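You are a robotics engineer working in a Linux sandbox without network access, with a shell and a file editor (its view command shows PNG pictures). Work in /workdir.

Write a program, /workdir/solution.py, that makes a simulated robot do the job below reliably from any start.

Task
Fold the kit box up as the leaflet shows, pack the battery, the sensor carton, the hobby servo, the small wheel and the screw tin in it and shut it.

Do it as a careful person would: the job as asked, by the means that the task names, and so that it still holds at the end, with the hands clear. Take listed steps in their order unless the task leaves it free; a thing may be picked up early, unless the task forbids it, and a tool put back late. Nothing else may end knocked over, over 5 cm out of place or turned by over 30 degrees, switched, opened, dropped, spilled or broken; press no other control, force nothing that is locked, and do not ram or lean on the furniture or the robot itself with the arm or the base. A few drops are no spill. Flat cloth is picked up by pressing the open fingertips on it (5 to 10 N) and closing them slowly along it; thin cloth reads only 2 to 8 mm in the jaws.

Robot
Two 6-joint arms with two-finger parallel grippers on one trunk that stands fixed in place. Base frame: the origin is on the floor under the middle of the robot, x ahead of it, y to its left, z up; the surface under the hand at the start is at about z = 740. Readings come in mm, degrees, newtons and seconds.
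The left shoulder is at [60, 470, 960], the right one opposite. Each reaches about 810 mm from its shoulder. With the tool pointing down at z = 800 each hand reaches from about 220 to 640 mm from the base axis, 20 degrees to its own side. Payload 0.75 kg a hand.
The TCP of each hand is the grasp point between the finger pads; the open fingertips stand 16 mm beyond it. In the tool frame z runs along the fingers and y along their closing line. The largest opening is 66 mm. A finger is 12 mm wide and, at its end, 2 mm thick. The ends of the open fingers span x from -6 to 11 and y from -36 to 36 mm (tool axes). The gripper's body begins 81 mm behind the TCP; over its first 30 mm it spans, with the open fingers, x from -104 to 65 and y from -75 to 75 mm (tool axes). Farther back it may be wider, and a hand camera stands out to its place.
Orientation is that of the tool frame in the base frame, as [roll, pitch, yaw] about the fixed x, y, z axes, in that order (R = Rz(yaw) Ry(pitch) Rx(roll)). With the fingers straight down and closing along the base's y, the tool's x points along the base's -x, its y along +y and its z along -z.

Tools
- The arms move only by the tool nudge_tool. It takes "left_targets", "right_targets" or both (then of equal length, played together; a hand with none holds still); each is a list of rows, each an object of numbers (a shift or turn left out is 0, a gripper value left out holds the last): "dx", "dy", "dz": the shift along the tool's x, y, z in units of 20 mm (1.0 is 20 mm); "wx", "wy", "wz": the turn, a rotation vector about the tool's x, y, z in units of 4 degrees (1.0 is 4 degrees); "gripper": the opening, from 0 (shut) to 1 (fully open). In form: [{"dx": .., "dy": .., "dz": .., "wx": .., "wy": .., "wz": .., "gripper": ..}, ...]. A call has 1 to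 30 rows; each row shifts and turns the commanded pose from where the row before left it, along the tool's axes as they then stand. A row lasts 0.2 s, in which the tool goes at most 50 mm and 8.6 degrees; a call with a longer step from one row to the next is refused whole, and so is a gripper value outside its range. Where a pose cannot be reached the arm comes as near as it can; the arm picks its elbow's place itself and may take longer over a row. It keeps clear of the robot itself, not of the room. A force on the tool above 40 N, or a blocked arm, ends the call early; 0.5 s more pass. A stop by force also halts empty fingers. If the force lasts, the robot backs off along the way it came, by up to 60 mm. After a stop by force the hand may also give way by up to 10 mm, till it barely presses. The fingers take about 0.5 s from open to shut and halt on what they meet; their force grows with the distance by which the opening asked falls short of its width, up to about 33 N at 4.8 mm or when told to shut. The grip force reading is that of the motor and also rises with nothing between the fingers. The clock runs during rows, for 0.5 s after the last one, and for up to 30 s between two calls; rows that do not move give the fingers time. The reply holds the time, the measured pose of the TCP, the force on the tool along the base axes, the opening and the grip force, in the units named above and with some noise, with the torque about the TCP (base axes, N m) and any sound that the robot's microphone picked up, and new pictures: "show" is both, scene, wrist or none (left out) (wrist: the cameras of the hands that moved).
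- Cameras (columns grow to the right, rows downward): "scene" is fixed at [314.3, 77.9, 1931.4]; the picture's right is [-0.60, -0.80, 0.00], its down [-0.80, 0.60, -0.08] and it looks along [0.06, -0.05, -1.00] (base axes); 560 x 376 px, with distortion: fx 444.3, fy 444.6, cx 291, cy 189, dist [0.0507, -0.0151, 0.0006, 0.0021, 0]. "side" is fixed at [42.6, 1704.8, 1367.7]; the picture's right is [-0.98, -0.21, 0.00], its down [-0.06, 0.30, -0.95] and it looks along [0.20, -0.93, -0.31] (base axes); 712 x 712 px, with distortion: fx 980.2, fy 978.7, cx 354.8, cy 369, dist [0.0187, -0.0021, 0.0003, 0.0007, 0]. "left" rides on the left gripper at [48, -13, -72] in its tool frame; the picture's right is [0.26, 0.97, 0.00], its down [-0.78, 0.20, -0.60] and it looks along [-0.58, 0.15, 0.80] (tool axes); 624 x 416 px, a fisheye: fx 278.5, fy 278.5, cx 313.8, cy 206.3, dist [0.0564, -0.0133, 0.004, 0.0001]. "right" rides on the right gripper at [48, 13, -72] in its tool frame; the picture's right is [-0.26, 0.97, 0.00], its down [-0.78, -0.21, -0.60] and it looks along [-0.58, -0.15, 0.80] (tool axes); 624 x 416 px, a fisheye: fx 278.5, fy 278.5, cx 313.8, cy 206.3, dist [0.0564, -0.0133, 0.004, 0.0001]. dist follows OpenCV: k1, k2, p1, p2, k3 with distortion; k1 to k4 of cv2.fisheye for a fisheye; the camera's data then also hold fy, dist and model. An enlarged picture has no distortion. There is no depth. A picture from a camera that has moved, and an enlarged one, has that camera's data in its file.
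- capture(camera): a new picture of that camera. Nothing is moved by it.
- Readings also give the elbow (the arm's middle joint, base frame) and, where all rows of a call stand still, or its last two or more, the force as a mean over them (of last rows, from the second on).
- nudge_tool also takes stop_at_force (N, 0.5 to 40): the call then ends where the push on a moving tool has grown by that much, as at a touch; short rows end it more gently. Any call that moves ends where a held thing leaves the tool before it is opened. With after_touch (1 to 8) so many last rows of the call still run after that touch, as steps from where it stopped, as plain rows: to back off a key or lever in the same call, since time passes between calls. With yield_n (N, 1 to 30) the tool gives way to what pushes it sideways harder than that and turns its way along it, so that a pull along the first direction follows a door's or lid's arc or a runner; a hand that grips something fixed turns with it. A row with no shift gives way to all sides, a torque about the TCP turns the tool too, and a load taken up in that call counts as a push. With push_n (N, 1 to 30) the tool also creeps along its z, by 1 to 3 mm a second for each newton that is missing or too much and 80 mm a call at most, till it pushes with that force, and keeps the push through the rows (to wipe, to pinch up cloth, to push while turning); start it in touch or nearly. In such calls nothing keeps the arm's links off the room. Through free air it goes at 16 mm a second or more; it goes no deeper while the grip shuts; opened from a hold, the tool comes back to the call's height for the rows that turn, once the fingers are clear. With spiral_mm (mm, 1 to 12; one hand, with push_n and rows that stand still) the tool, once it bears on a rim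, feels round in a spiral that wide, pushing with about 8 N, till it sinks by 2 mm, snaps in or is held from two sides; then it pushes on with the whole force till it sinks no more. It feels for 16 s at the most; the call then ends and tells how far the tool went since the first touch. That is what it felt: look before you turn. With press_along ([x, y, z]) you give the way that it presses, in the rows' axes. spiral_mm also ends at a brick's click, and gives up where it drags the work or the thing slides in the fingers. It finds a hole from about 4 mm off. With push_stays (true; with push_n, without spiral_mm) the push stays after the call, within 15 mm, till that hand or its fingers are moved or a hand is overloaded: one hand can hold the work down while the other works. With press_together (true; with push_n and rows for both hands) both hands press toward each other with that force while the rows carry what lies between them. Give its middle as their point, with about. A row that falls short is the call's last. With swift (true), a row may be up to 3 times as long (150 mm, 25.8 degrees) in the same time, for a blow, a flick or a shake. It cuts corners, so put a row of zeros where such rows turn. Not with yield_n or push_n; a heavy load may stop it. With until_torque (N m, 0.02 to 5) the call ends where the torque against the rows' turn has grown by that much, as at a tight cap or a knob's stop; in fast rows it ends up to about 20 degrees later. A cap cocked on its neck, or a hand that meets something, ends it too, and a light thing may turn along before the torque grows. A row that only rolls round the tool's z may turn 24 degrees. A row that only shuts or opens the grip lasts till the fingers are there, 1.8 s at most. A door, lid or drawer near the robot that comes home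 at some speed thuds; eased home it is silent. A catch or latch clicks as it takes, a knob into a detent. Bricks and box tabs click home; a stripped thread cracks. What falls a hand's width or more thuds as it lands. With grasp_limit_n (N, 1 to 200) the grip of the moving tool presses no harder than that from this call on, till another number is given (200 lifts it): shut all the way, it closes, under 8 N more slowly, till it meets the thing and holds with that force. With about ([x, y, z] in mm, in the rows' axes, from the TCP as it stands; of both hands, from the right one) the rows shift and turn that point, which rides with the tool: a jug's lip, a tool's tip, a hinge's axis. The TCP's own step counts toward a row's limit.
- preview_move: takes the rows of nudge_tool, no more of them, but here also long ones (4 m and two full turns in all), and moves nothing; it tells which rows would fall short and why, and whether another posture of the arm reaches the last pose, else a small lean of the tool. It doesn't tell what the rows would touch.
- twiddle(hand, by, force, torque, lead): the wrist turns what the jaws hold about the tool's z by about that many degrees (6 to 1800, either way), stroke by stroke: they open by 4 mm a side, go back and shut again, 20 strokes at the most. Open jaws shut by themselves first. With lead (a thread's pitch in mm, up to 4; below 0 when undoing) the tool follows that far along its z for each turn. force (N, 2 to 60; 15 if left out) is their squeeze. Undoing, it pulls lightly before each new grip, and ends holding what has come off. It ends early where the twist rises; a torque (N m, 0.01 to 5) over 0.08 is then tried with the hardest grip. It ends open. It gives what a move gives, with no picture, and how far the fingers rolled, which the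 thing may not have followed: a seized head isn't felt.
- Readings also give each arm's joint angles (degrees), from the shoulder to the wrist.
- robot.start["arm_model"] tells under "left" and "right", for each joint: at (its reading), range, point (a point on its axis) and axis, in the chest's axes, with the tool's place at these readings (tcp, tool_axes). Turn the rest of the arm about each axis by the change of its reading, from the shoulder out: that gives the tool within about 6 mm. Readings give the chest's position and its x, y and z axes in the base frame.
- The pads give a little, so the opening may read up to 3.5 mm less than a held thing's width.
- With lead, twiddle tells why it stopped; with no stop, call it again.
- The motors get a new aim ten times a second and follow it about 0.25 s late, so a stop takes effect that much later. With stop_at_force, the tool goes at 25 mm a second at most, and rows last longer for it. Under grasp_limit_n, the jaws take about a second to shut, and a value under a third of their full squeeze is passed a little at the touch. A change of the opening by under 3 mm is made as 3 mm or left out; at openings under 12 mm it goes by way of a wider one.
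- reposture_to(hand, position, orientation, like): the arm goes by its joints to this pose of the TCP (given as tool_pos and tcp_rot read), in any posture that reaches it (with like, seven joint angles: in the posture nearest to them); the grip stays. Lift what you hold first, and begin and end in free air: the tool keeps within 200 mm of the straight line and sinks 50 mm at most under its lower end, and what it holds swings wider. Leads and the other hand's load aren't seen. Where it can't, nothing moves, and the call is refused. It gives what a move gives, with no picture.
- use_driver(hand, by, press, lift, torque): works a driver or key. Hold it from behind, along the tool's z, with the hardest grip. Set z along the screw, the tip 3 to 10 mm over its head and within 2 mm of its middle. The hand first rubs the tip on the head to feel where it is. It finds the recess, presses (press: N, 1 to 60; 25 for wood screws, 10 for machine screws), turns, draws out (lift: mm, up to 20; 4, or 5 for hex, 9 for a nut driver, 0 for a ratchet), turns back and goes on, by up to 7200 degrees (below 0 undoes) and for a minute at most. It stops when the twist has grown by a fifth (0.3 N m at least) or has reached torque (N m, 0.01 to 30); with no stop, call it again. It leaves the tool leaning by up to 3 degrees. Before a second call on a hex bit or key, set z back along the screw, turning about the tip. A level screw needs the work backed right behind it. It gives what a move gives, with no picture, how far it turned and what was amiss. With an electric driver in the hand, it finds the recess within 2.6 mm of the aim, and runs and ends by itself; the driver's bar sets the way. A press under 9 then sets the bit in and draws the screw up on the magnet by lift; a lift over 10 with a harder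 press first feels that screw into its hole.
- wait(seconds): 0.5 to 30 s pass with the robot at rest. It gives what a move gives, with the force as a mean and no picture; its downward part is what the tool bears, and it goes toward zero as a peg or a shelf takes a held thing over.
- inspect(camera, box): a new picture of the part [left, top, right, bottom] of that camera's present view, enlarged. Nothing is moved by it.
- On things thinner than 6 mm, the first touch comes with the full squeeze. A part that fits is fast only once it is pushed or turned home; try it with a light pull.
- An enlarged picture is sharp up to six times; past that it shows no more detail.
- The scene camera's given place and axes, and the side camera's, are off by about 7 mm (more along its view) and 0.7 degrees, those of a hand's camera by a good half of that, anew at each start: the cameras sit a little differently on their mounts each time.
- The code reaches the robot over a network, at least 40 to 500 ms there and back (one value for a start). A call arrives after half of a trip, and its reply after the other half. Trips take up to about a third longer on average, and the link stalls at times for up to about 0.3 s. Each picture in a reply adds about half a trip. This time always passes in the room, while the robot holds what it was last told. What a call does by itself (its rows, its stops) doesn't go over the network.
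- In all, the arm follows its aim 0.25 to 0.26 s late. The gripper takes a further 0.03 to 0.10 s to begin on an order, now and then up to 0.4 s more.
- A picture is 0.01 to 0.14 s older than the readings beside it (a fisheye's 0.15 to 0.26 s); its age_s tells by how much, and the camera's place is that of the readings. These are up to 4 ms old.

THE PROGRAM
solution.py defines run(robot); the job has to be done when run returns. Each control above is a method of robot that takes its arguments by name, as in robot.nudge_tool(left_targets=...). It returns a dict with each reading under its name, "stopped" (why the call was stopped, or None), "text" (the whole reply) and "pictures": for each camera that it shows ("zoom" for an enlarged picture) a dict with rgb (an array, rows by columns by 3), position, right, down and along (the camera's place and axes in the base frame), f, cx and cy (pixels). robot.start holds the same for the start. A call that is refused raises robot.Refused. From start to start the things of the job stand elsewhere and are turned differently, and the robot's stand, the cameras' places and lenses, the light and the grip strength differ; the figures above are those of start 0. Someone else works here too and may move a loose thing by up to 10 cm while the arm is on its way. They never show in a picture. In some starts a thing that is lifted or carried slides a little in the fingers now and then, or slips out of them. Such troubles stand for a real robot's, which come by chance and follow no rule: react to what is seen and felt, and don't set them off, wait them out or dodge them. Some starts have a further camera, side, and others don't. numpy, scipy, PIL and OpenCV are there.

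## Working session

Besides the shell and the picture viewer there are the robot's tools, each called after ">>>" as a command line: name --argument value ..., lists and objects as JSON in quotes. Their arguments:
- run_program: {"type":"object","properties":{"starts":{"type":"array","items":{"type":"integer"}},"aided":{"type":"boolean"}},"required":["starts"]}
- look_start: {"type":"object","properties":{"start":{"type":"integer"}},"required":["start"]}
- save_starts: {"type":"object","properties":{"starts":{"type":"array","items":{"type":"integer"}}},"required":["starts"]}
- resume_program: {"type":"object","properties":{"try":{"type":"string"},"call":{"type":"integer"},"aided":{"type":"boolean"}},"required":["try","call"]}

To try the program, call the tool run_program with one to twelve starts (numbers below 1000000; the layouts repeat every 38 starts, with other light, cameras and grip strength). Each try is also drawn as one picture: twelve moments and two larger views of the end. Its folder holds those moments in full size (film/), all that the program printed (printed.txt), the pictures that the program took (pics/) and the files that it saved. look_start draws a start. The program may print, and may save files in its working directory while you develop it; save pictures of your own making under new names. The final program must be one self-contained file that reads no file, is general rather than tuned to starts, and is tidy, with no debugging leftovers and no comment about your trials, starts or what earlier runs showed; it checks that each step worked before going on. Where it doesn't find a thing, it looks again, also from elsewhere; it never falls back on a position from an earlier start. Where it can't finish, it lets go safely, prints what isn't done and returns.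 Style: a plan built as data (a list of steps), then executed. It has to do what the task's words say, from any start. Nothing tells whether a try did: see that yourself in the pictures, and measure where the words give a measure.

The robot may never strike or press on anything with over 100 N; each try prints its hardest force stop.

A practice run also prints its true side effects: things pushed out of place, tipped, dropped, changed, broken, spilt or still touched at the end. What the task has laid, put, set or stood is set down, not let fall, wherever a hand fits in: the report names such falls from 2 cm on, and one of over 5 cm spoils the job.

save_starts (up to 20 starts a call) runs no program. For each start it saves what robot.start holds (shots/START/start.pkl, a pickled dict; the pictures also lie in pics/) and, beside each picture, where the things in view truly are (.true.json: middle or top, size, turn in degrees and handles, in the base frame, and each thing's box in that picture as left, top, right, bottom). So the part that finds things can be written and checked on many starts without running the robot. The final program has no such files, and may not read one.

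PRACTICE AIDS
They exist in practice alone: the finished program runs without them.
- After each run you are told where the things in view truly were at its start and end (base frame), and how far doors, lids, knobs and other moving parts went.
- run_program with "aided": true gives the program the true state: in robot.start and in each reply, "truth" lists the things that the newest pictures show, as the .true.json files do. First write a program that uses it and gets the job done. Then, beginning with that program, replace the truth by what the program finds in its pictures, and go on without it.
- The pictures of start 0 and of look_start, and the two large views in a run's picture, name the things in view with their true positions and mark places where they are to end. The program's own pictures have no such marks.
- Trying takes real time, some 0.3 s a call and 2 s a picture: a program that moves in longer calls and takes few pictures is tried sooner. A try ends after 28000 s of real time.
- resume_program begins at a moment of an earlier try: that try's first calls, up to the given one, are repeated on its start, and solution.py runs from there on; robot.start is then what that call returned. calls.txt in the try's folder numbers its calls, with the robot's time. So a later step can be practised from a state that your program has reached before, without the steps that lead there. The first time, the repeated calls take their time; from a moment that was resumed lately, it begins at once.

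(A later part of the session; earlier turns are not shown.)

```bash
cd /workdir; ls; wc -l src/*; python3 dev/sum.py 080 2>&1 | head -100
```

```text
__pycache__
dev
pics
runs
shots
solution.py
src
start0
tmp
    63 src/a_geom.py
   288 src/b_arm.py
   193 src/c_cam.py
   212 src/d_box.py
   197 src/e_track.py
   131 src/f_items.py
   308 src/g_paths.py
   765 src/h_job.py
  2157 total
080_start11 1@12: <<16 the small wheel is not properly in the fingers>> 2@35: . . 1 16 96 3@58: 3 15 20 94 4@78: -44 89 5@84: -44 93 6@89: . . 7@94: 1/-2 0/13 45/16 8@107: 45/17 cc . 9@115: -43 90 10@123: -40 92 11@128: . . 0 17 95 12@147: . . 1 16 miss[-11  6  0] miss[-11 16 -6] 57 103 13@172: . . 2 17 68 14@191: . <<195 stopped in row 5 (left hand): the force on the tool passed its limit at 40 N>> . . 15@208: rake 17@233: <<237 stopped in row 14 (left hand): the force on the tool passed its limit at 43 N>> rake 18@255: rake 20@277: 2/-2 6/6 48/25 gap93:68(67) miss[14 17 6] gap54:78(94) 100/79 DONE t=1060
080_start17 2@20: . . 0 17 95 3@43: 3 15 23 95 4@63: -40 89 5@69: -40 89 6@74: . . 7@79: -0/0 0/10 44/15 8@92: 45/14 cc . 9@100: -40 87 10@108: -41 92 11@113: . . 0 15 23 95 12@137: 1 15 26 100 13@154: 1 16 25 67 14@173: . . . 18@213: SHARE0.54 20@232: 2/-2 10/-5 ERR[0 -6 0] 47/26 gap112:62(62) gap87:69(69) miss[9 17 8] gap52:79(63) SHARE0.53 103/27 <<276 the lid does not stay down>> miss[14 -12 -26] <<286 the left hand did not land on the box>> ERR[-8 71 0] SHARE0.51 95/-12 miss[-10  0 13] gap63:76(89) ERR[-1 19 -1] SHARE0.37 <<308 the box is not where it was>> miss[14 -12 -28] <<317 the left hand did not land on the box>> <<319 GAVE UP shut the lid>>
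080_start19 2@12: . . 1 16 25 95 3@39: 2 15 23 95 4@59: -41 91 5@65: -42 90 6@70: . . 7@75: 1/-2 1/8 45/14 8@88: 45/17 cc . 9@96: . . -41 87 10@108: -41 94 11@113: . . 1 16 23 miss[11 -3 -2] 101 12@138: -0 17 98 13@152: . 2 16 25 68 14@172: . . 16@188: rake 20@228: 1/-1 3/10 46/26 gap96:66(66) gap54:78(94) 100/79 DONE t=910
080_start21 2@12: . . 1 7 19 95 3@40: . . 1 15 23 95 4@69: -41 90 5@75: -41 90 6@80: . . 7@85: 0/-1 0/10 45/15 8@98: 45/15 cc . 9@106: -41 88 10@114: -41 92 11@119: . . 0 16 24 95 12@143: 1 17 94 13@157: 2 16 68 14@171: . . 20@223: 2/-2 12/-6 47/26 gap103:65(65) gap54:78(94) 102/78 DONE t=890
080_start22 2@12: . . 0 16 94 3@35: 3 16 95 4@50: -41 92 5@56: -40 90 6@61: . . 7@66: -0/1 0/12 45/14 8@79: 42/20 cc . 9@90: -40 90 10@97: -41 95 11@102: . . 1 15 23 98 12@126: 0 17 96 13@139: . 1 18 69 14@154: . . . 16@174: rake 17@187: rake 20@219: 1/-1 10/-5 47/26 gap84:70(69) gap54:78(94) 100/79 DONE t=937
080_start23 2@19: . . . 1 9 20 95 3@49: . . 2 14 22 94 4@78: -40 92 5@84: . . -42 88 6@99: . . 7@104: 1/-3 0/12 45/16 8@117: 45/15 cc . 9@128: -42 90 10@135: . . -40 94 11@145: . . 0 14 24 miss[11 -5 -6] miss[12 -6 -4] miss[11 -5 -5] 104 12@171: . . 0 14 26 103 13@193: 1 16 69 14@206: . . 15@212: <<219 the battery is not properly in the fingers>> rake 19@264: rake 20@277: 2/-2 6/5 44/30 gap98:66(66) miss[7 11 7] gap54:78(94) 100/79 DONE t=1074
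080_start24 2@12: . . 1 15 23 95 3@38: 2 15 24 95 4@58: -42 93 5@64: -41 90 6@69: . . 7@74: 0/-0 0/13 44/17 8@87: 44/17 cc . 9@98: -42 87 10@105: -42 95 11@110: . . 0 14 22 95 12@135: 0 16 26 102 13@152: . . 3 16 66 14@171: . . . 16@191: rake 20@231: 2/-2 11/-5 46/27 gap92:68(67) miss[5 12 2] gap54:78(94) 102/77 DONE t=921
080_start26 2@12: . . 1 15 23 94 3@40: 3 13 20 95 4@60: -46 92 5@66: -42 91 6@71: . . 7@76: 2/-4 1/9 45/15 8@89: 46/13 cc . 9@101: -41 90 10@109: -44 91 11@114: . . 1 15 25 94 12@138: . . 1 16 miss[-12  5  2] miss[-16  7  3] miss[-17 16 -2] 64 102 13@164: . . 2 16 68 14@182: . . . 17@211: <<216 the hobby servo is not properly in the fingers>> <<224 the left arm cannot reach [655. 441. 759.]>> rake 20@260: 1/-1 12/-5 47/27 gap98:66(66) gap54:78(94) 100/79 DONE t=1044
080_start28 2@19: . . 1 17 95 3@41: 2 15 23 95 4@61: -39 91 5@67: -42 89 6@72: . . 7@77: -0/0 0/11 44/16 8@90: 45/16 cc . 9@99: -42 87 10@107: -39 92 11@112: . . -0 16 25 101 12@137: 1 15 26 97 13@154: . . 1 15 25 69 14@178: . . 17@203: <<206 the hobby servo is no longer where it was>> 20@246: 2/-1 5/6 47/28 gap88:69(68) miss[5 11 4] gap54:78(94) 100/79 DONE t=986
080_start30 2@26: . . 1 16 94 3@48: 3 14 22 94 4@67: -42 91 5@73: -41 91 6@78: . . 7@83: 2/-4 1/7 45/14 8@96: 46/16 cc . 9@104: -40 90 10@112: -39 91 11@117: . . 1 17 96 12@136: 1 15 24 97 13@154: . 1 17 68 14@169: . . 15@174: <<182 the battery is not properly in the fingers>> 20@234: 2/-2 11/-5 48/26 <<254 a panel cannot be made out>> 48/26 gap96:67(67) miss[8 13 4] gap55:78(94) 102/78 DONE t=1086
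080_start31 2@33: . . 1 16 95 3@55: . . 2 15 23 94 4@84: -42 90 5@90: -42 91 6@95: . . 7@100: 2/-4 1/7 45/15 8@113: 45/15 cc . 9@121: -42 90 10@129: -40 93 11@134: . . 0 15 25 94 12@158: 1 16 25 97 13@175: . . 1 17 69 14@194: . . 17@219: rake 20@250: 1/-1 11/-6 45/28 gap93:67(67) gap54:78(94) 101/79 DONE t=1020
080_start33 2@26: . . 1 16 95 3@49: 2 14 22 95 4@69: -44 91 5@75: -41 89 6@80: . . 7@85: 2/-5 1/10 45/15 8@98: 45/15 cc . 9@106: -40 87 10@114: -41 93 11@119: . . -0 16 24 97 12@144: 0 18 93 102 13@163: 2 17 68 14@177: . . . 16@197: rake 19@229: rake 20@242: 1/-1 11/-5 47/26 gap94:67(67) gap56:77(94) 102/78 DONE t=956
```

```bash
cd /workdir; cat src/h_job.py
```

```text
# ---------------------------------------------------------------- the job

NEAR, MIDDLE, FAR = 1, 0, -1
FRONT, BACK = -1, 1
WORK_ROOM = mirrored([(60, -228), (162, -140), (162, 200), (138, 315), (75, 382)])


def distance_to(points, hull):
    """How far points lie outside the convex hull of other points, seen from above."""
    hull = cv2.convexHull(np.float32(hull)[:, :2].copy())
    return -np.array([cv2.pointPolygonTest(hull, (float(p[0]), float(p[1])), True) for p in points])


def footprint(box):
    return box.point(np.vstack(box.outlines()))


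def between(box, at, n):
    """The box at n + 1 even steps from where it is to another place."""
    way = np.r_[at[:2] - box.at[:2], wrap(at[2] - box.at[2])]
    return [box.moved(box.at + t * way) for t in np.linspace(0, 1, n + 1)]


class Job:
    """The steps. Each begins by looking at how things stand, so that it can be done again after a mishap."""

    def __init__(self, robot):
        self.hands = Hands(robot)
        self.items = {item.name: item for item in make_items()}
        self.box = Box(0, 0, 0)
        self.holds = {}                        # where a hand is pinning the box down
        self.scene = None                      # the scene camera's corrected place and axes
        self.seen = {'table': False, 'yellow': False}      # which cells of TOP have shown these colours
        self.stand = None                      # the corners of the leaflet's stand
        self.furniture = []
        self.near = 1                          # the sign of the box's x on the robot's side
        self.front, self.rear = self.hands.arms
        self.edge = -np.inf                    # the x of the table's edge
        self.window = {}                       # the range of x in which each side of the box can be worked on

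    # -- moving and looking

    def move(self, arm, ways, height=None, **options):
        """Plays ways with one hand, braced by the other if that holds the box; with a height, travels there first."""
        ways = ways if isinstance(ways, list) else [ways]
        self.holds.pop(arm, None)
        if height is not None:
            if not arm.fits(arm.route(ways[0], height) + ways[1:]):
                ways = [arm.eased(way) for way in ways]
            ways = arm.route(ways[0], height) + ways[1:]
        options.setdefault('brace', next(iter(self.holds), None) if any(w.push[:2].any() for w in ways) else None)
        self.hands.move({arm: ways}, **options)

    def view(self, arm, way=None, height=110):
        """A picture from a hand's camera, taken at a way."""
        if way is None:
            reply = self.hands.call('capture', camera=arm.name)
        else:
            self.move(arm, arm.eased(Way(way.p, way.R, OPENING, dwell=1)), height, show='wrist')
            reply = self.hands.reply
        return View(reply['pictures'][arm.name]).ride_on(arm, self.edge, self.stand)

    def vantage(self, y, z=130, tilt=20, aside=None):
        """A way from which a hand at one end of the box looks along it; or across it, from so far toward the robot."""
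        end = (0, np.sign(y))
        return Way(self.box.point(self.near * (aside or 0), y, z),
                   lean(self.box, end, tilt, end if aside is None else (self.near, 0)))

    def look(self, arm, *ways, creases=(), folds=None, height=110):
        """Finds the box and the angles of some creases anew; folds: the ways in which these may stand."""
        views = [self.view(arm, way, height) for way in ways or [None]]
        box, share, score = locate(self.box, views, creases, folds)
        if share < .6 or score < 18:
            views.append(self.view(arm, Way(arm.goal[0] + vec(-35, 0, 50), arm.goal[1]), height))
            box, share, score = locate(self.box, views, creases, folds)
        if share < .5:
            raise Failed('the box is not where it was')
        if score < 10:
            raise Failed('a panel cannot be made out')
        self.box.at, self.box.fold = box.at, box.fold

    def gauge(self, arm, name, angles, ways, others=(), height=80):
        """Measures a crease."""
        self.look(arm, *ways, creases=(name, *others), folds=[{name: angle} for angle in angles], height=height)
        return self.box.fold[name]

    def overview(self):
        """Takes both hands aside for a picture from the scene camera."""
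        self.holds.clear()
        for arm in self.hands.arms:
            self.hands.swing(arm, vec(150, arm.side * 230, 1030), aim(-Z, -Y * arm.side), arm.home)
        view = View(self.hands.call('capture', camera='scene')['pictures']['scene'])
        view.p, view.R = self.scene or (view.p, view.R)
        return view

    def hold(self, arm, at, R, force=22):
        """Pins the box down at a point with the shut fingertips."""
        if self.holds.get(arm) == at:
            return
        p, beside = self.box.point(at), arm in self.holds and abs(self.holds[arm][1] - at[1]) < 30
        R = arm.eased(Way(p, arm.eased(Way(p + Z * 60, R)).R)).R
        self.move(arm, [touching(p + Z * (18 if beside else 60), R), touching(p + Z * 6, R, step=25),
                        touching(p, R, force, step=1.5)], 20 if beside else 100, grasp_limit_n=200)
        if abs(arm.tip()[2] - arm.goal[0][2]) > 7:
            raise Failed('the %s hand did not land on the box' % arm.name)
        self.holds[arm] = at

    def hold_floor(self, arm, y, x=0, force=22):
        end = FRONT if arm is self.front else BACK
        self.hold(arm, (x, y, CARD), lean(self.box, (0, end), 26 if y > END else 20, (0, -end)), force)

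    def let_go(self):
        """Opens what is gripped and lifts both hands clear."""
        self.holds.clear()
        for arm in (self.rear, self.front):
            for _ in range(2):
                p, R = arm.pose()
                grip = min(OPENING, arm.width + 14) if arm.width > 1.5 else 0
                try:
                    if p[2] < TABLE + 140:
                        self.move(arm, [Way(p + Z, R, grip, step=.5, dwell=2), Way(p + Z * 30, R, step=8),
                                        arm.eased(Way(vec(*p[:2], TABLE + 150), R))])
                    break
                except Failed:
                    continue

    def find_again(self):
        """Looks for the box with the scene camera; a hand's camera chooses between that place and the last one."""
        if self.scene is None:
            return
        moved = self.box.moved(self.box.at)
        find_box(self.overview(), moved, moved.at[2] + np.arange(-40, 41, 2.), 150)
        if np.linalg.norm(moved.at - self.box.at) > 14:
            views = [self.view(self.front, self.vantage(-150, 220))]
            self.box.at = max((locate(box, views) for box in (self.box, moved)), key=lambda found: found[1])[0].at

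    # -- finding things

    def survey(self):
        """Finds the blank, calibrates both arms against it, and finds the things."""
        for arm in self.hands.arms:
            arm.forget()
        scene = self.overview()
        if find_box(scene, self.box, np.arange(0, 360, 2.)) < .45:
            raise Failed('the blank is not in sight')
        self.calibrate()
        fit_view(scene, self.box, (8, 5, 3, 2), (8, .8))
        self.scene = scene.p, scene.R
        self.near = 1 if cosd(self.box.at[2]) < 0 else -1
        self.front, self.rear = self.hands.arms[::self.near]
        self.search(list(self.items.values()), scene)
        self.lay_out()

    def lay_out(self):
        """Notes the furniture, and where a hand fits between the box and the robot's body or the stand."""
        table = self.seen['table']
        self.furniture = [solid(c) for c in (self.stand, find_bin(self.seen['yellow'] & ~table)) if c is not None]
        for arm in self.hands.arms:
            arm.furniture = [BODY] + self.furniture
        self.edge = TOP[0][0] + 10 * (np.flatnonzero(table[:55].sum(1) < 16).max(initial=0) + 1)
        stand = np.inf if self.stand is None else self.stand[:, 0].min()
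        for which, body, apart in ((NEAR, 388, 135), (MIDDLE, 355, 135), (FAR, 345, 166)):
            least = max(body, self.edge + 56)
            self.window[which] = least, max(least + 22, min(410, stand - apart))

    def calibrate(self):
        hands, box, sights = self.hands, self.box, []
        middle = vec(385, np.clip(box.point(0, 83, 0)[1], -40, 40), TABLE)
        for arm in hands.arms:
            hands.swing(arm, vec(330, arm.side * 250, 960), aim(-Z, -X), arm.home)
        for x, y, z, turn, ahead, aside in ((-10, 130, 190, -20, 0, 0), (30, 150, 110, -80, -10, 0),
                                            (-40, 190, 70, -80, 0, -15), (-60, 170, 90, -20, 15, -10),
                                            (20, 170, 70, 40, -15, 5), (-20, 150, 90, 80, 0, 5)):
            hands.move({arm: Way(middle + vec(x, arm.side * y, z),
                                 aim(vec(sind(ahead), arm.side * sind(aside), -1), rot(Z * arm.side * turn) @ -X),
                                 OPENING, dwell=1) for arm in hands.arms}, show='wrist')
            first = not sights
            for arm in hands.arms:
                view = View(hands.reply['pictures'][arm.name]).ride_on(arm)
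                if first:
                    arm.mount = fit_mount([view])
                tried = []
                for shift in ((0, 0), (25, 0), (-25, 0), (0, 25), (0, -25))[:5 if first else 1]:
                    view.place()
                    view.p = view.p + (*shift, 0)
                    tried.append(fit_view(view, box, (30, 20, 12, 6, 3, 2), (15, 4)))
                sights.append(max(tried, key=lambda sight: sight.count))
            if first:
                calibrate(box, sights)
        for arm in hands.arms:
            arm.mount = fit_mount([sight.view for sight in sights if sight.view.arm is arm])
        seen = [sight for sight in sights if sight.count >= 35]
        if len(seen) < len(sights) - 2 or calibrate(box, seen) > 1.3:
            raise Failed('the pictures of the blank do not agree')

    def search(self, items, scene):
        """Looks for things all over the table: with the scene camera, then with the hands' from several places."""
        def scour(view):
            for item in items:
                at, score = item.find(view, *TOP)
                if score > max(item.score, item.sure):
                    item.at, item.score = at, score
            plan = Plan(view, *TOP, 10., 0)
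            self.seen = {colour: cells | (plan.maps[colour] > .6) for colour, cells in self.seen.items()}
            if self.stand is None:
                self.stand = find_stand(view)

        for item in items:
            item.score = 0.
        scour(scene)
        for x, y, turn in ((300, 380, 0), (330, 300, 60), (400, 420, -50), (400, 200, 0)):
            ways = {arm: Way(vec(x, arm.side * y, 990), aim(-Z, rot(Z * arm.side * turn) @ -X), OPENING, dwell=1)
                    for arm in self.hands.arms}
            self.hands.move({arm: arm.route(way, 150) for arm, way in ways.items()}, show='wrist')
            for arm in self.hands.arms:
                scour(View(self.hands.reply['pictures'][arm.name]).ride_on(arm))
            if all(item.score for item in items):
                return

    def nearest(self, p):
        return self.hands.left if p[1] > 0 else self.hands.right

    def facing(self, arm, item, height, turn):
        """A way from which a hand looks at a thing: over it, or as much nearer the shoulder as is needed."""
        inward = arm.inward(item.at)
        R = aim(-Z, rot(Z * turn) @ inward)
        for back in range(0, 400, 20):
            p = vec(*item.at[:2], TABLE + height) + inward * back
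            if arm.span(p) < 545 and room(self.furniture, p, R, OPENING) > 2 * BERTH:
                break
        return Way(p, R)

    def spot(self, item):
        """Looks closely at where a thing was, and all over the table if it is not there."""
        for _ in range(2):
            if item.at is not None:
                arm = self.nearest(item.at)
                for height, turn in ((110, 0), (190, 60)):
                    view = self.view(arm, self.facing(arm, item, height, turn))
                    at, score = item.find(view, item.at[:2] - 160, item.at[:2] + 160)
                    if score > max(.6, item.sure):
                        item.at = at
                        return
            self.search([item], self.overview())
        raise Failed('the %s is not in sight' % item.name)

    # -- handling things

    def others(self, item):
        return [other for other in self.items.values() if other is not item and other.at is not None]

    def around(self, item):
        """The other things and the box's standing panels, as solids."""
        panels = [self.box.point(outline) for outline in self.box.outlines() if outline[:, 2].max() > 12]
        return ([solid(other.top()) for other in self.others(item)]
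                + [solid(np.vstack([panel + d for d in np.r_[np.eye(3), -np.eye(3)] * CARD])) for panel in panels])

    def free_places(self, item, arm, keep_out, margin):
        """Bare places in the open for a thing, within easy reach and outside some outlines; the nearest first."""
        bare = cv2.erode(np.uint8(self.seen['table']), np.ones((2 * int((item.radius + 10) / 10) + 1,) * 2, np.uint8))
        places = np.argwhere(bare) * 10. + TOP[0]
        places = np.c_[places, np.full(len(places), TABLE)]
        places = places[(np.abs(arm.span(places) - 380) < 170) & (places[:, 1] * arm.side > 0)]
        ring = np.array([rot(Z * a) @ vec(120, 0, 112) for a in range(0, 360, 8)])
        places = places[gap(arm.furniture, places[:, None] + ring).min(1) > BERTH + 8]
        for outline, apart in [(other.top(), 26) for other in self.others(item)] + [(o, margin) for o in keep_out]:
            places = places[distance_to(places, outline) > item.radius + apart]
        if not len(places):
            raise Failed('there is no room for the ' + item.name)
        return places[np.linalg.norm(places[:, :2] - item.at[:2], axis=1).argsort()]

    def stays(self, item, arm, way):
        """Looks at a thing from close above it; returns whether it lies about as it was last seen."""
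        was = item.at
        at, score = item.find(self.view(arm, way, 65), was[:2] - 150, was[:2] + 150)
        if score < max(.6, item.sure):
            raise Failed('the %s is no longer where it was' % item.name)
        item.at = at
        return np.linalg.norm((at - was)[:2]) < 14 and abs(wrap(at[2] - was[2], 180)) < 15

    def open_place(self, item, arm):
        """The place in the open to which a thing is best drawn."""
        p, outlines = item.top_point(), [other.top() for other in self.others(item)] + [footprint(self.box)]
        outlines += [] if self.stand is None else [self.stand]

        def freedom(to):
            gaps = [distance_to(np.linspace(p, to, 8), outline) for outline in outlines]
            return min(min(0, d[1:].min() - min(d[0], item.radius + 5)) * 8 for d in gaps) - np.linalg.norm(to - p)
< truncated lines 291-463 >
...gauge(arm, name, np.arange(0, 125, 4.), ways, ears if box.fold[name] > 50 else ())
            if angle >= least:
                return
            self.hold_floor(self.front if arm is self.rear else self.rear, *pin)
            pinched = angle < (16 if pinched else 28)
            if pinched:
                self.pinch(arm, Cut(box, *crease, pitches[0]), size[0], max(0, angle), 32)
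                box.fold[name] += 9
                continue
            cut = Cut(box, *crease, pitches[1])
            bend, back = bend_ways(cut, *size, angle, most - 3 * bool(press), press, drag)
            self.move(arm, bend, 70)
            for _ in range(4):
                short = most - cut.bent(arm)
                if short < 1.5:
                    break
                last = bend[-1]
                last.p, last.step, last.dwell = last.p + cut.v(*polar(min(short, 8) * .66, most + 90)), 2, 3
                self.move(arm, last)
            self.hands.call('wait', seconds=6)
            self.move(arm, back)
            box.fold.update({name: KEEPS * most, **{ear: -40 for ear in ears}})
        raise Failed('the crease does not keep its fold')

    def fold_side(self, which):
        s = which * self.near
        self.box.loose = [('side', s)]
        self.slide(50, which, -50)
        self.fold_panel(self.front, (52, -32 * s), ('side', s), ((s * SIDE, -50), (s, 0), (0, -1)),
                        (12, 12) if which == NEAR else (15, 18), (51.7, 186), 153, 8, 84,
                        (('front ear', s), ('back ear', s)))

    def fold_wing(self, which):
        s = which * self.near
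        self.box.loose = [('wing', s)]
        self.slide(140, which, 282)
        self.fold_panel(self.rear, (164, -44 * s), ('wing', s), ((s * WING, 282), (s, 0), (0, 1)),
                        (12, 14) if which == NEAR else (4, 16), (44.4, 169), 160, 2, 94, drag=.45)

    def fold_flap(self):
        self.box.loose = ['flap']
        self.slide(140, MIDDLE, LID_END)
        self.fold_panel(self.rear, (162, 0), 'flap', ((0, LID_END), (0, 1), (self.near, 0)),
                        (0, 0), (43.4, 163), 112, 0, 52)

    def fold_ear(self, end, which):
        box, s = self.box, which * self.near
        name = ('front ear' if end == FRONT else 'back ear', s)
        arm, holder, pin = (self.front, self.rear, 60) if end == FRONT else (self.rear, self.front, -35)
        box.loose = [name]
        self.slide(50, which, end * 120)
        for _ in range(3):
            angle = self.gauge(arm, name, np.arange(-72, 116, 5.), [self.vantage(end * 150)], [('side', s)] * (end == FRONT))
            if angle > 80:
                return
            self.hold_floor(holder, pin)
            bend, back = ear_ways(box, s, end, angle)
            self.move(arm, bend, 80, step=20)
            self.hands.call('wait', seconds=5)
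            self.move(arm, back, step=20)
            box.fold[name] = 87
        raise Failed('the ear does not stay in')

    def square_sides(self, y=-55, ears=(('front ear', 1), ('front ear', -1))):
        """Sets both sides upright, so that the inner wall will pass between them."""
        sides, height = (('side', 1), ('side', -1)), 75 if self.box.fold['front'] < 20 else 130
        for _ in range(3):
            self.look(self.front, self.vantage(-150), creases=(*sides, *ears), height=130)
            leaning = [s for _, s in sides if self.box.fold['side', s] < 87]
            if not leaning:
                return
            self.hold_floor(self.rear, y + 110)
            for s in leaning:
                self.move(self.front, square_ways(Cut(self.box, (s * SIDE, y), (s, 0), (0, -1), 15)), height, step=20)
                self.box.fold['side', s] = 90

    def front_cut(self, y=END):
        return Cut(self.box, (0, -y), (0, -1), (self.near, 0))

    def gauge_front(self):
        """Measures the front wall's angle and the sum of the two creases above it."""
        self.box.loose = ['front']
        folds = [{'front': a, 'top': .2 * b + b * b / 800, 'inner': .8 * b - b * b / 800}
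                 for a in (0, *range(10, 92, 5)) for b in (*range(0, 40, 4), *range(40, 181, 10))]
        self.look(self.front, self.vantage(-220), self.front_cut().over(10, 130, 70),
                  creases=('front', 'inner'), folds=folds, height=130)
        fold = self.box.fold
        return fold['front'], fold['top'] + fold['inner']

    def raise_front(self):
        for _ in range(6):
            front, over = self.gauge_front()
            if front > 30:
                return
            self.hold_floor(self.rear, 74)
            if over < 9:
                self.pinch(self.front, self.front_cut(ROLL), 50.1, max(0, over), 40)
                self.box.fold['inner'] = 14
            else:
                self.move(self.front, raise_ways(self.front_cut(), 50 * sind(over) + 109 * sind(front)), 60, step=20)
                self.box.fold.update(front=46, top=4, inner=15)
        raise Failed('the front wall does not stay up')

    def press_wall(self, y):
        """The rear hand presses on the top of the double wall."""
        box, arm = self.box, self.rear
        p = box.point(self.near * 75, y, HIGH + 2)
        R = arm.eased(Way(p + Z * 25, lean(box, (0, 1), 22, (0, -1)))).R
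        self.move(arm, [Way(p + Z * 25, R, 0), Way(p + Z * 8, R, step=8, dwell=1),
                        Way(p, R, push=box.R @ vec(0, -2, -14), step=1.5),
                        Way(p - Z, R, push=box.R @ vec(0, -3, -27), step=.5, dwell=5)], 80)
        self.move(arm, [Way(p + Z * 3, R, step=1), Way(p + Z * 25, R, step=10), Way(box.point(0, 100, 130), R)])

    def lock_front(self):
        """Rolls the inner wall over the ears, clamps it and works it up and down until its tabs click into the floor."""
        box, arm, clicks = self.box, self.front, self.hands.clicks
        if box.fold['top'] + box.fold['inner'] > 55:
            self.square_sides(-25, ())
        front, over = self.gauge_front()
        self.hold_floor(self.rear, 74)
        cut = Cut(box, (-self.near * 45, -END), (0, -1), (self.near, 0))
        box.fold.update(front=52, top=35, inner=65)
        roll = roll_ways(cut, front, over) if front < 80 else [cut.way(-3.3, z, 0, 0, grip=40) for z in (75, 16)]
        self.move(arm, roll + [clamp_way(cut, -4, 16)], 130, step=15, grasp_limit_n=200)
        for tilt in (10, 16):
            if arm.width > 11.5:
                z = arm.tip()[2] - TABLE
                self.move(arm, [clamp_way(cut, tilt, z + 1, 4), clamp_way(cut, -4, z - 1)])
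        for shift in (3, 0, 6):
            if self.hands.clicks < clicks + 2 and arm.width < 11.5:
                self.move(arm, clamp_way(cut, -4, arm.tip()[2] - TABLE), grasp_limit_n=13)
                self.press_wall(box.local(arm.tip())[1] + shift)
        p, R = arm.pose()
        self.move(arm, [Way(p, R, 45, dwell=2), Way(p + Z * 70, R)], step=15)
        if self.hands.clicks < clicks + 2 and front < 80:
            raise Failed('the tabs did not click')
        box.fold.update({'front': 90, 'top': 82, 'inner': 98, ('side', 1): 90, ('side', -1): 90,
                         ('front ear', 1): 90, ('front ear', -1): 90})
        box.loose = []
        self.look(arm, self.vantage(-150))

    def slot(self, item, arm):
        """Where a thing goes in the box, and the tool axes for setting it there."""
        away, left, across = item.slot
        camera = (0, -self.near * arm.side) if across else (self.near, 0)
        return self.box.point(-self.near * away, 4.5 - self.near * left, CARD), lean(self.box, (0, 0), 0, camera)

    def pack(self, name):
        """One hand puts a thing in its place while the other watches the box."""
        item = self.items[name]
        if item.at is None:
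            self.spot(item)
        for arm in self.hands.arms:
            if arm is not self.nearest(item.at) or arm in self.holds:
                self.look(arm, self.vantage(300 if arm is self.rear else -260, 150, 10))
        self.spot(item)
        if np.all(np.abs(self.box.local(item.grip_point())[:2]) < SIDE - 12):
            return
        arm, offset = self.grasp(item)

        def slot_now():
            self.look(self.rear if arm is self.front else self.front)
            return self.slot(item, arm)

        self.carry(item, arm, offset, *self.slot(item, arm), slot_now)

    def gauge_lid(self):
        """Measures the back wall's and the lid's angles while no hand holds them."""
        folds = [{'back': a, 'lid': b} for a in range(0, 91, 5) for b in range(0, 91, 5) if b < 1.2 * a + 10]
        folds += [{'back': a * 2 / 3, 'lid': a / 3} for a in np.arange(1.5, 20, 1.5)]
        self.look(self.rear, self.vantage(200, 280, 0, 100), self.vantage(380, 190),
                  creases=('back', 'lid'), folds=folds, height=280)
        return self.box.fold['back'], self.box.fold['lid']

    def gauge_gap(self):
        """The front hand finds the box, then sees from low down how high the lit lid or flap begins over the wall."""
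        self.box.loose = ['back']
        self.look(self.front, self.vantage(-130, 130, 27, 100), height=80)
        view = self.view(self.front, self.vantage(-190, 50, 30), 80)
        return bright_from(view, self.box), self.box.local(view.p)[1:]

    def loosen_lid(self):
        """Lifts the flat lid by its flap and puts it back, so that a finger will catch its edge."""
        grasp, lift, back = loosen_ways(self.box, self.near)
        self.move(self.rear, grasp, 80, grasp_limit_n=10)
        self.move(self.rear, lift)
        self.hands.call('wait', seconds=6)
        self.move(self.rear, back)

    def lift_lid(self, rest):
        """Bends the back wall up and the lid over, so that they stay standing."""
        up, back = lift_ways(partial(lid_way, self.box, self.near), rest)
        self.move(self.rear, up, 110, step=20)
        self.hands.call('wait', seconds=6)
        self.move(self.rear, back, step=20)

    def lower_lid(self, rest):
        """The rear hand brings the back wall up and holds the lid half shut; returns the lid's angle."""
        box, front, rear = self.box, self.front, self.rear
        over, down = lower_ways(partial(lid_way, box, self.near), rest)
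        self.move(rear, over, 250, step=20)
        p, R = front.pose()
        self.move(front, [Way(p + Z, R, step=.5), Way(p + box.R @ vec(0, -14, 6), R, step=6),
                          Way(box.point(0, -135, 85), R)], step=20)
        for _ in range(4):
            self.move(rear, down)
            box.fold.update(back=90, lid=68)
            lid = lid_angle(*self.gauge_gap(), box.fold['flap'])
            if 64 < lid < 73:
                return lid
            down.p = down.p + Z * np.clip(lid - 68, -8, 8)
        raise Failed('the lid is not where the hand should hold it')

    def tuck(self, lid):
        """The front hand leads the flap behind the front wall, and the rear one presses the lid down after it."""
        box, front, rear = self.box, self.front, self.rear
        tuck = tuck_ways(box, self.near, box.fold['flap'], lid)
        self.move(front, [Way(tuck[0].p + box.R @ vec(0, -30, 0), tuck[0].R, 0, dwell=1)] + tuck, step=15)
        (p, R), (q, S) = front.pose(), rear.pose()
        q[2] = box.point(0, 0, 47)[2]
        self.hands.move({rear: Way(q + box.R @ vec(0, -3, 0), S, push=box.R @ vec(0, -5, -8), step=2.5, dwell=2),
                         front: [Way(p, R, push=front.push, dwell=4), Way(p + box.R @ vec(0, -16, 3), R, step=3)]})

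    def press_lid(self):
        box, front, rear = self.box, self.front, self.rear
        p, R = box.point(0, -58, HIGH), lean(box, (0, -1), 15, (self.near, 0))
        self.move(front, [Way(box.point(0, -100, 100), R, 0), Way(p + Z * 44, R), Way(p + Z * 24, R, step=10),
                          Way(p, R, push=-3 * Z, step=4, dwell=2)], step=15)
        for force in (7, 11, 16):
            if front.tip()[2] - p[2] > 1:
                self.move(front, Way(p, R, push=-force * Z, dwell=3))
        if front.tip()[2] - p[2] > 10:
            raise Failed('the flap is not behind the front wall')
        self.hands.call('wait', seconds=8)
        q, S = rear.pose()
        self.move(rear, [Way(q + box.R @ vec(0, 4, 4), S, step=2), Way(q + box.R @ vec(0, 30, 60), S, step=15)])

    def shut(self):
        """Brings the lid over, tucks the flap in behind the front wall and presses the lid home."""
        box = self.box
        box.loose = ['back']
        self.move(self.rear, self.vantage(200, 280, 0, 100), 280)
        self.look(self.front, self.vantage(-150))
        self.hold(self.front, (0, -93, HIGH), lean(box, (0, -1), 35, (0, 1)), 24)
        rest = self.gauge_lid()
        for _ in range(4):
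            if sum(rest) > 60:
                break
            self.loosen_lid() if sum(rest) < 3 else self.lift_lid(rest)
            rest = self.gauge_lid()
        else:
            raise Failed('the lid does not stay up')
        if sum(rest) < 168:
            self.tuck(self.lower_lid(rest))
        self.press_lid()
        box.fold.update(back=90, lid=90)
        if self.gauge_gap()[0] > HIGH + 8 or sum(self.gauge_lid()) < 168:
            raise Failed('the lid does not stay down')


PLAN = [('find the blank and the things', Job.survey),
        ('make room around the blank', Job.clear),
        ('fold up the far side', Job.fold_side, FAR),
        ('fold up the near side', Job.fold_side, NEAR),
        ('fold in the near front ear', Job.fold_ear, FRONT, NEAR),
        ('fold in the far front ear', Job.fold_ear, FRONT, FAR),
        ('set the sides upright', Job.square_sides),
        ('fold up the front wall', Job.raise_front),
        ('fold down the inner wall', Job.lock_front),
        ('fold in the far back ear', Job.fold_ear, BACK, FAR),
        ('fold in the near back ear', Job.fold_ear, BACK, NEAR),
        ('fold up the near wing', Job.fold_wing, NEAR),
        ('fold up the far wing', Job.fold_wing, FAR),
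        ('fold up the flap', Job.fold_flap),
        ('slide the box between the hands', Job.slide, 10, MIDDLE, 0),
        *[('pack the ' + item.name, Job.pack, item.name) for item in make_items()],
        ('shut the lid', Job.shut)]
TRIES = 4


def attempt(job, label, step, *arguments):
    """Does one step; after a mishap, lets go, finds the box again and tries anew."""
    for tried in range(TRIES):
        try:
            if tried:
                job.find_again()
            step(job, *arguments)
            job.box.loose = []
            return True
        except (Failed, job.hands.robot.Refused) as trouble:
            print('Trouble trying to %s: %s' % (label, trouble))
            job.let_go()
    return False


def run(robot):
    job = Job(robot)
    for done, step in enumerate(PLAN):
        if not attempt(job, *step):
            print('Not done: ' + '; '.join(label for label, *_ in PLAN[done:]))
            return
    job.let_go()
    print('The box is folded, packed and shut.')
```

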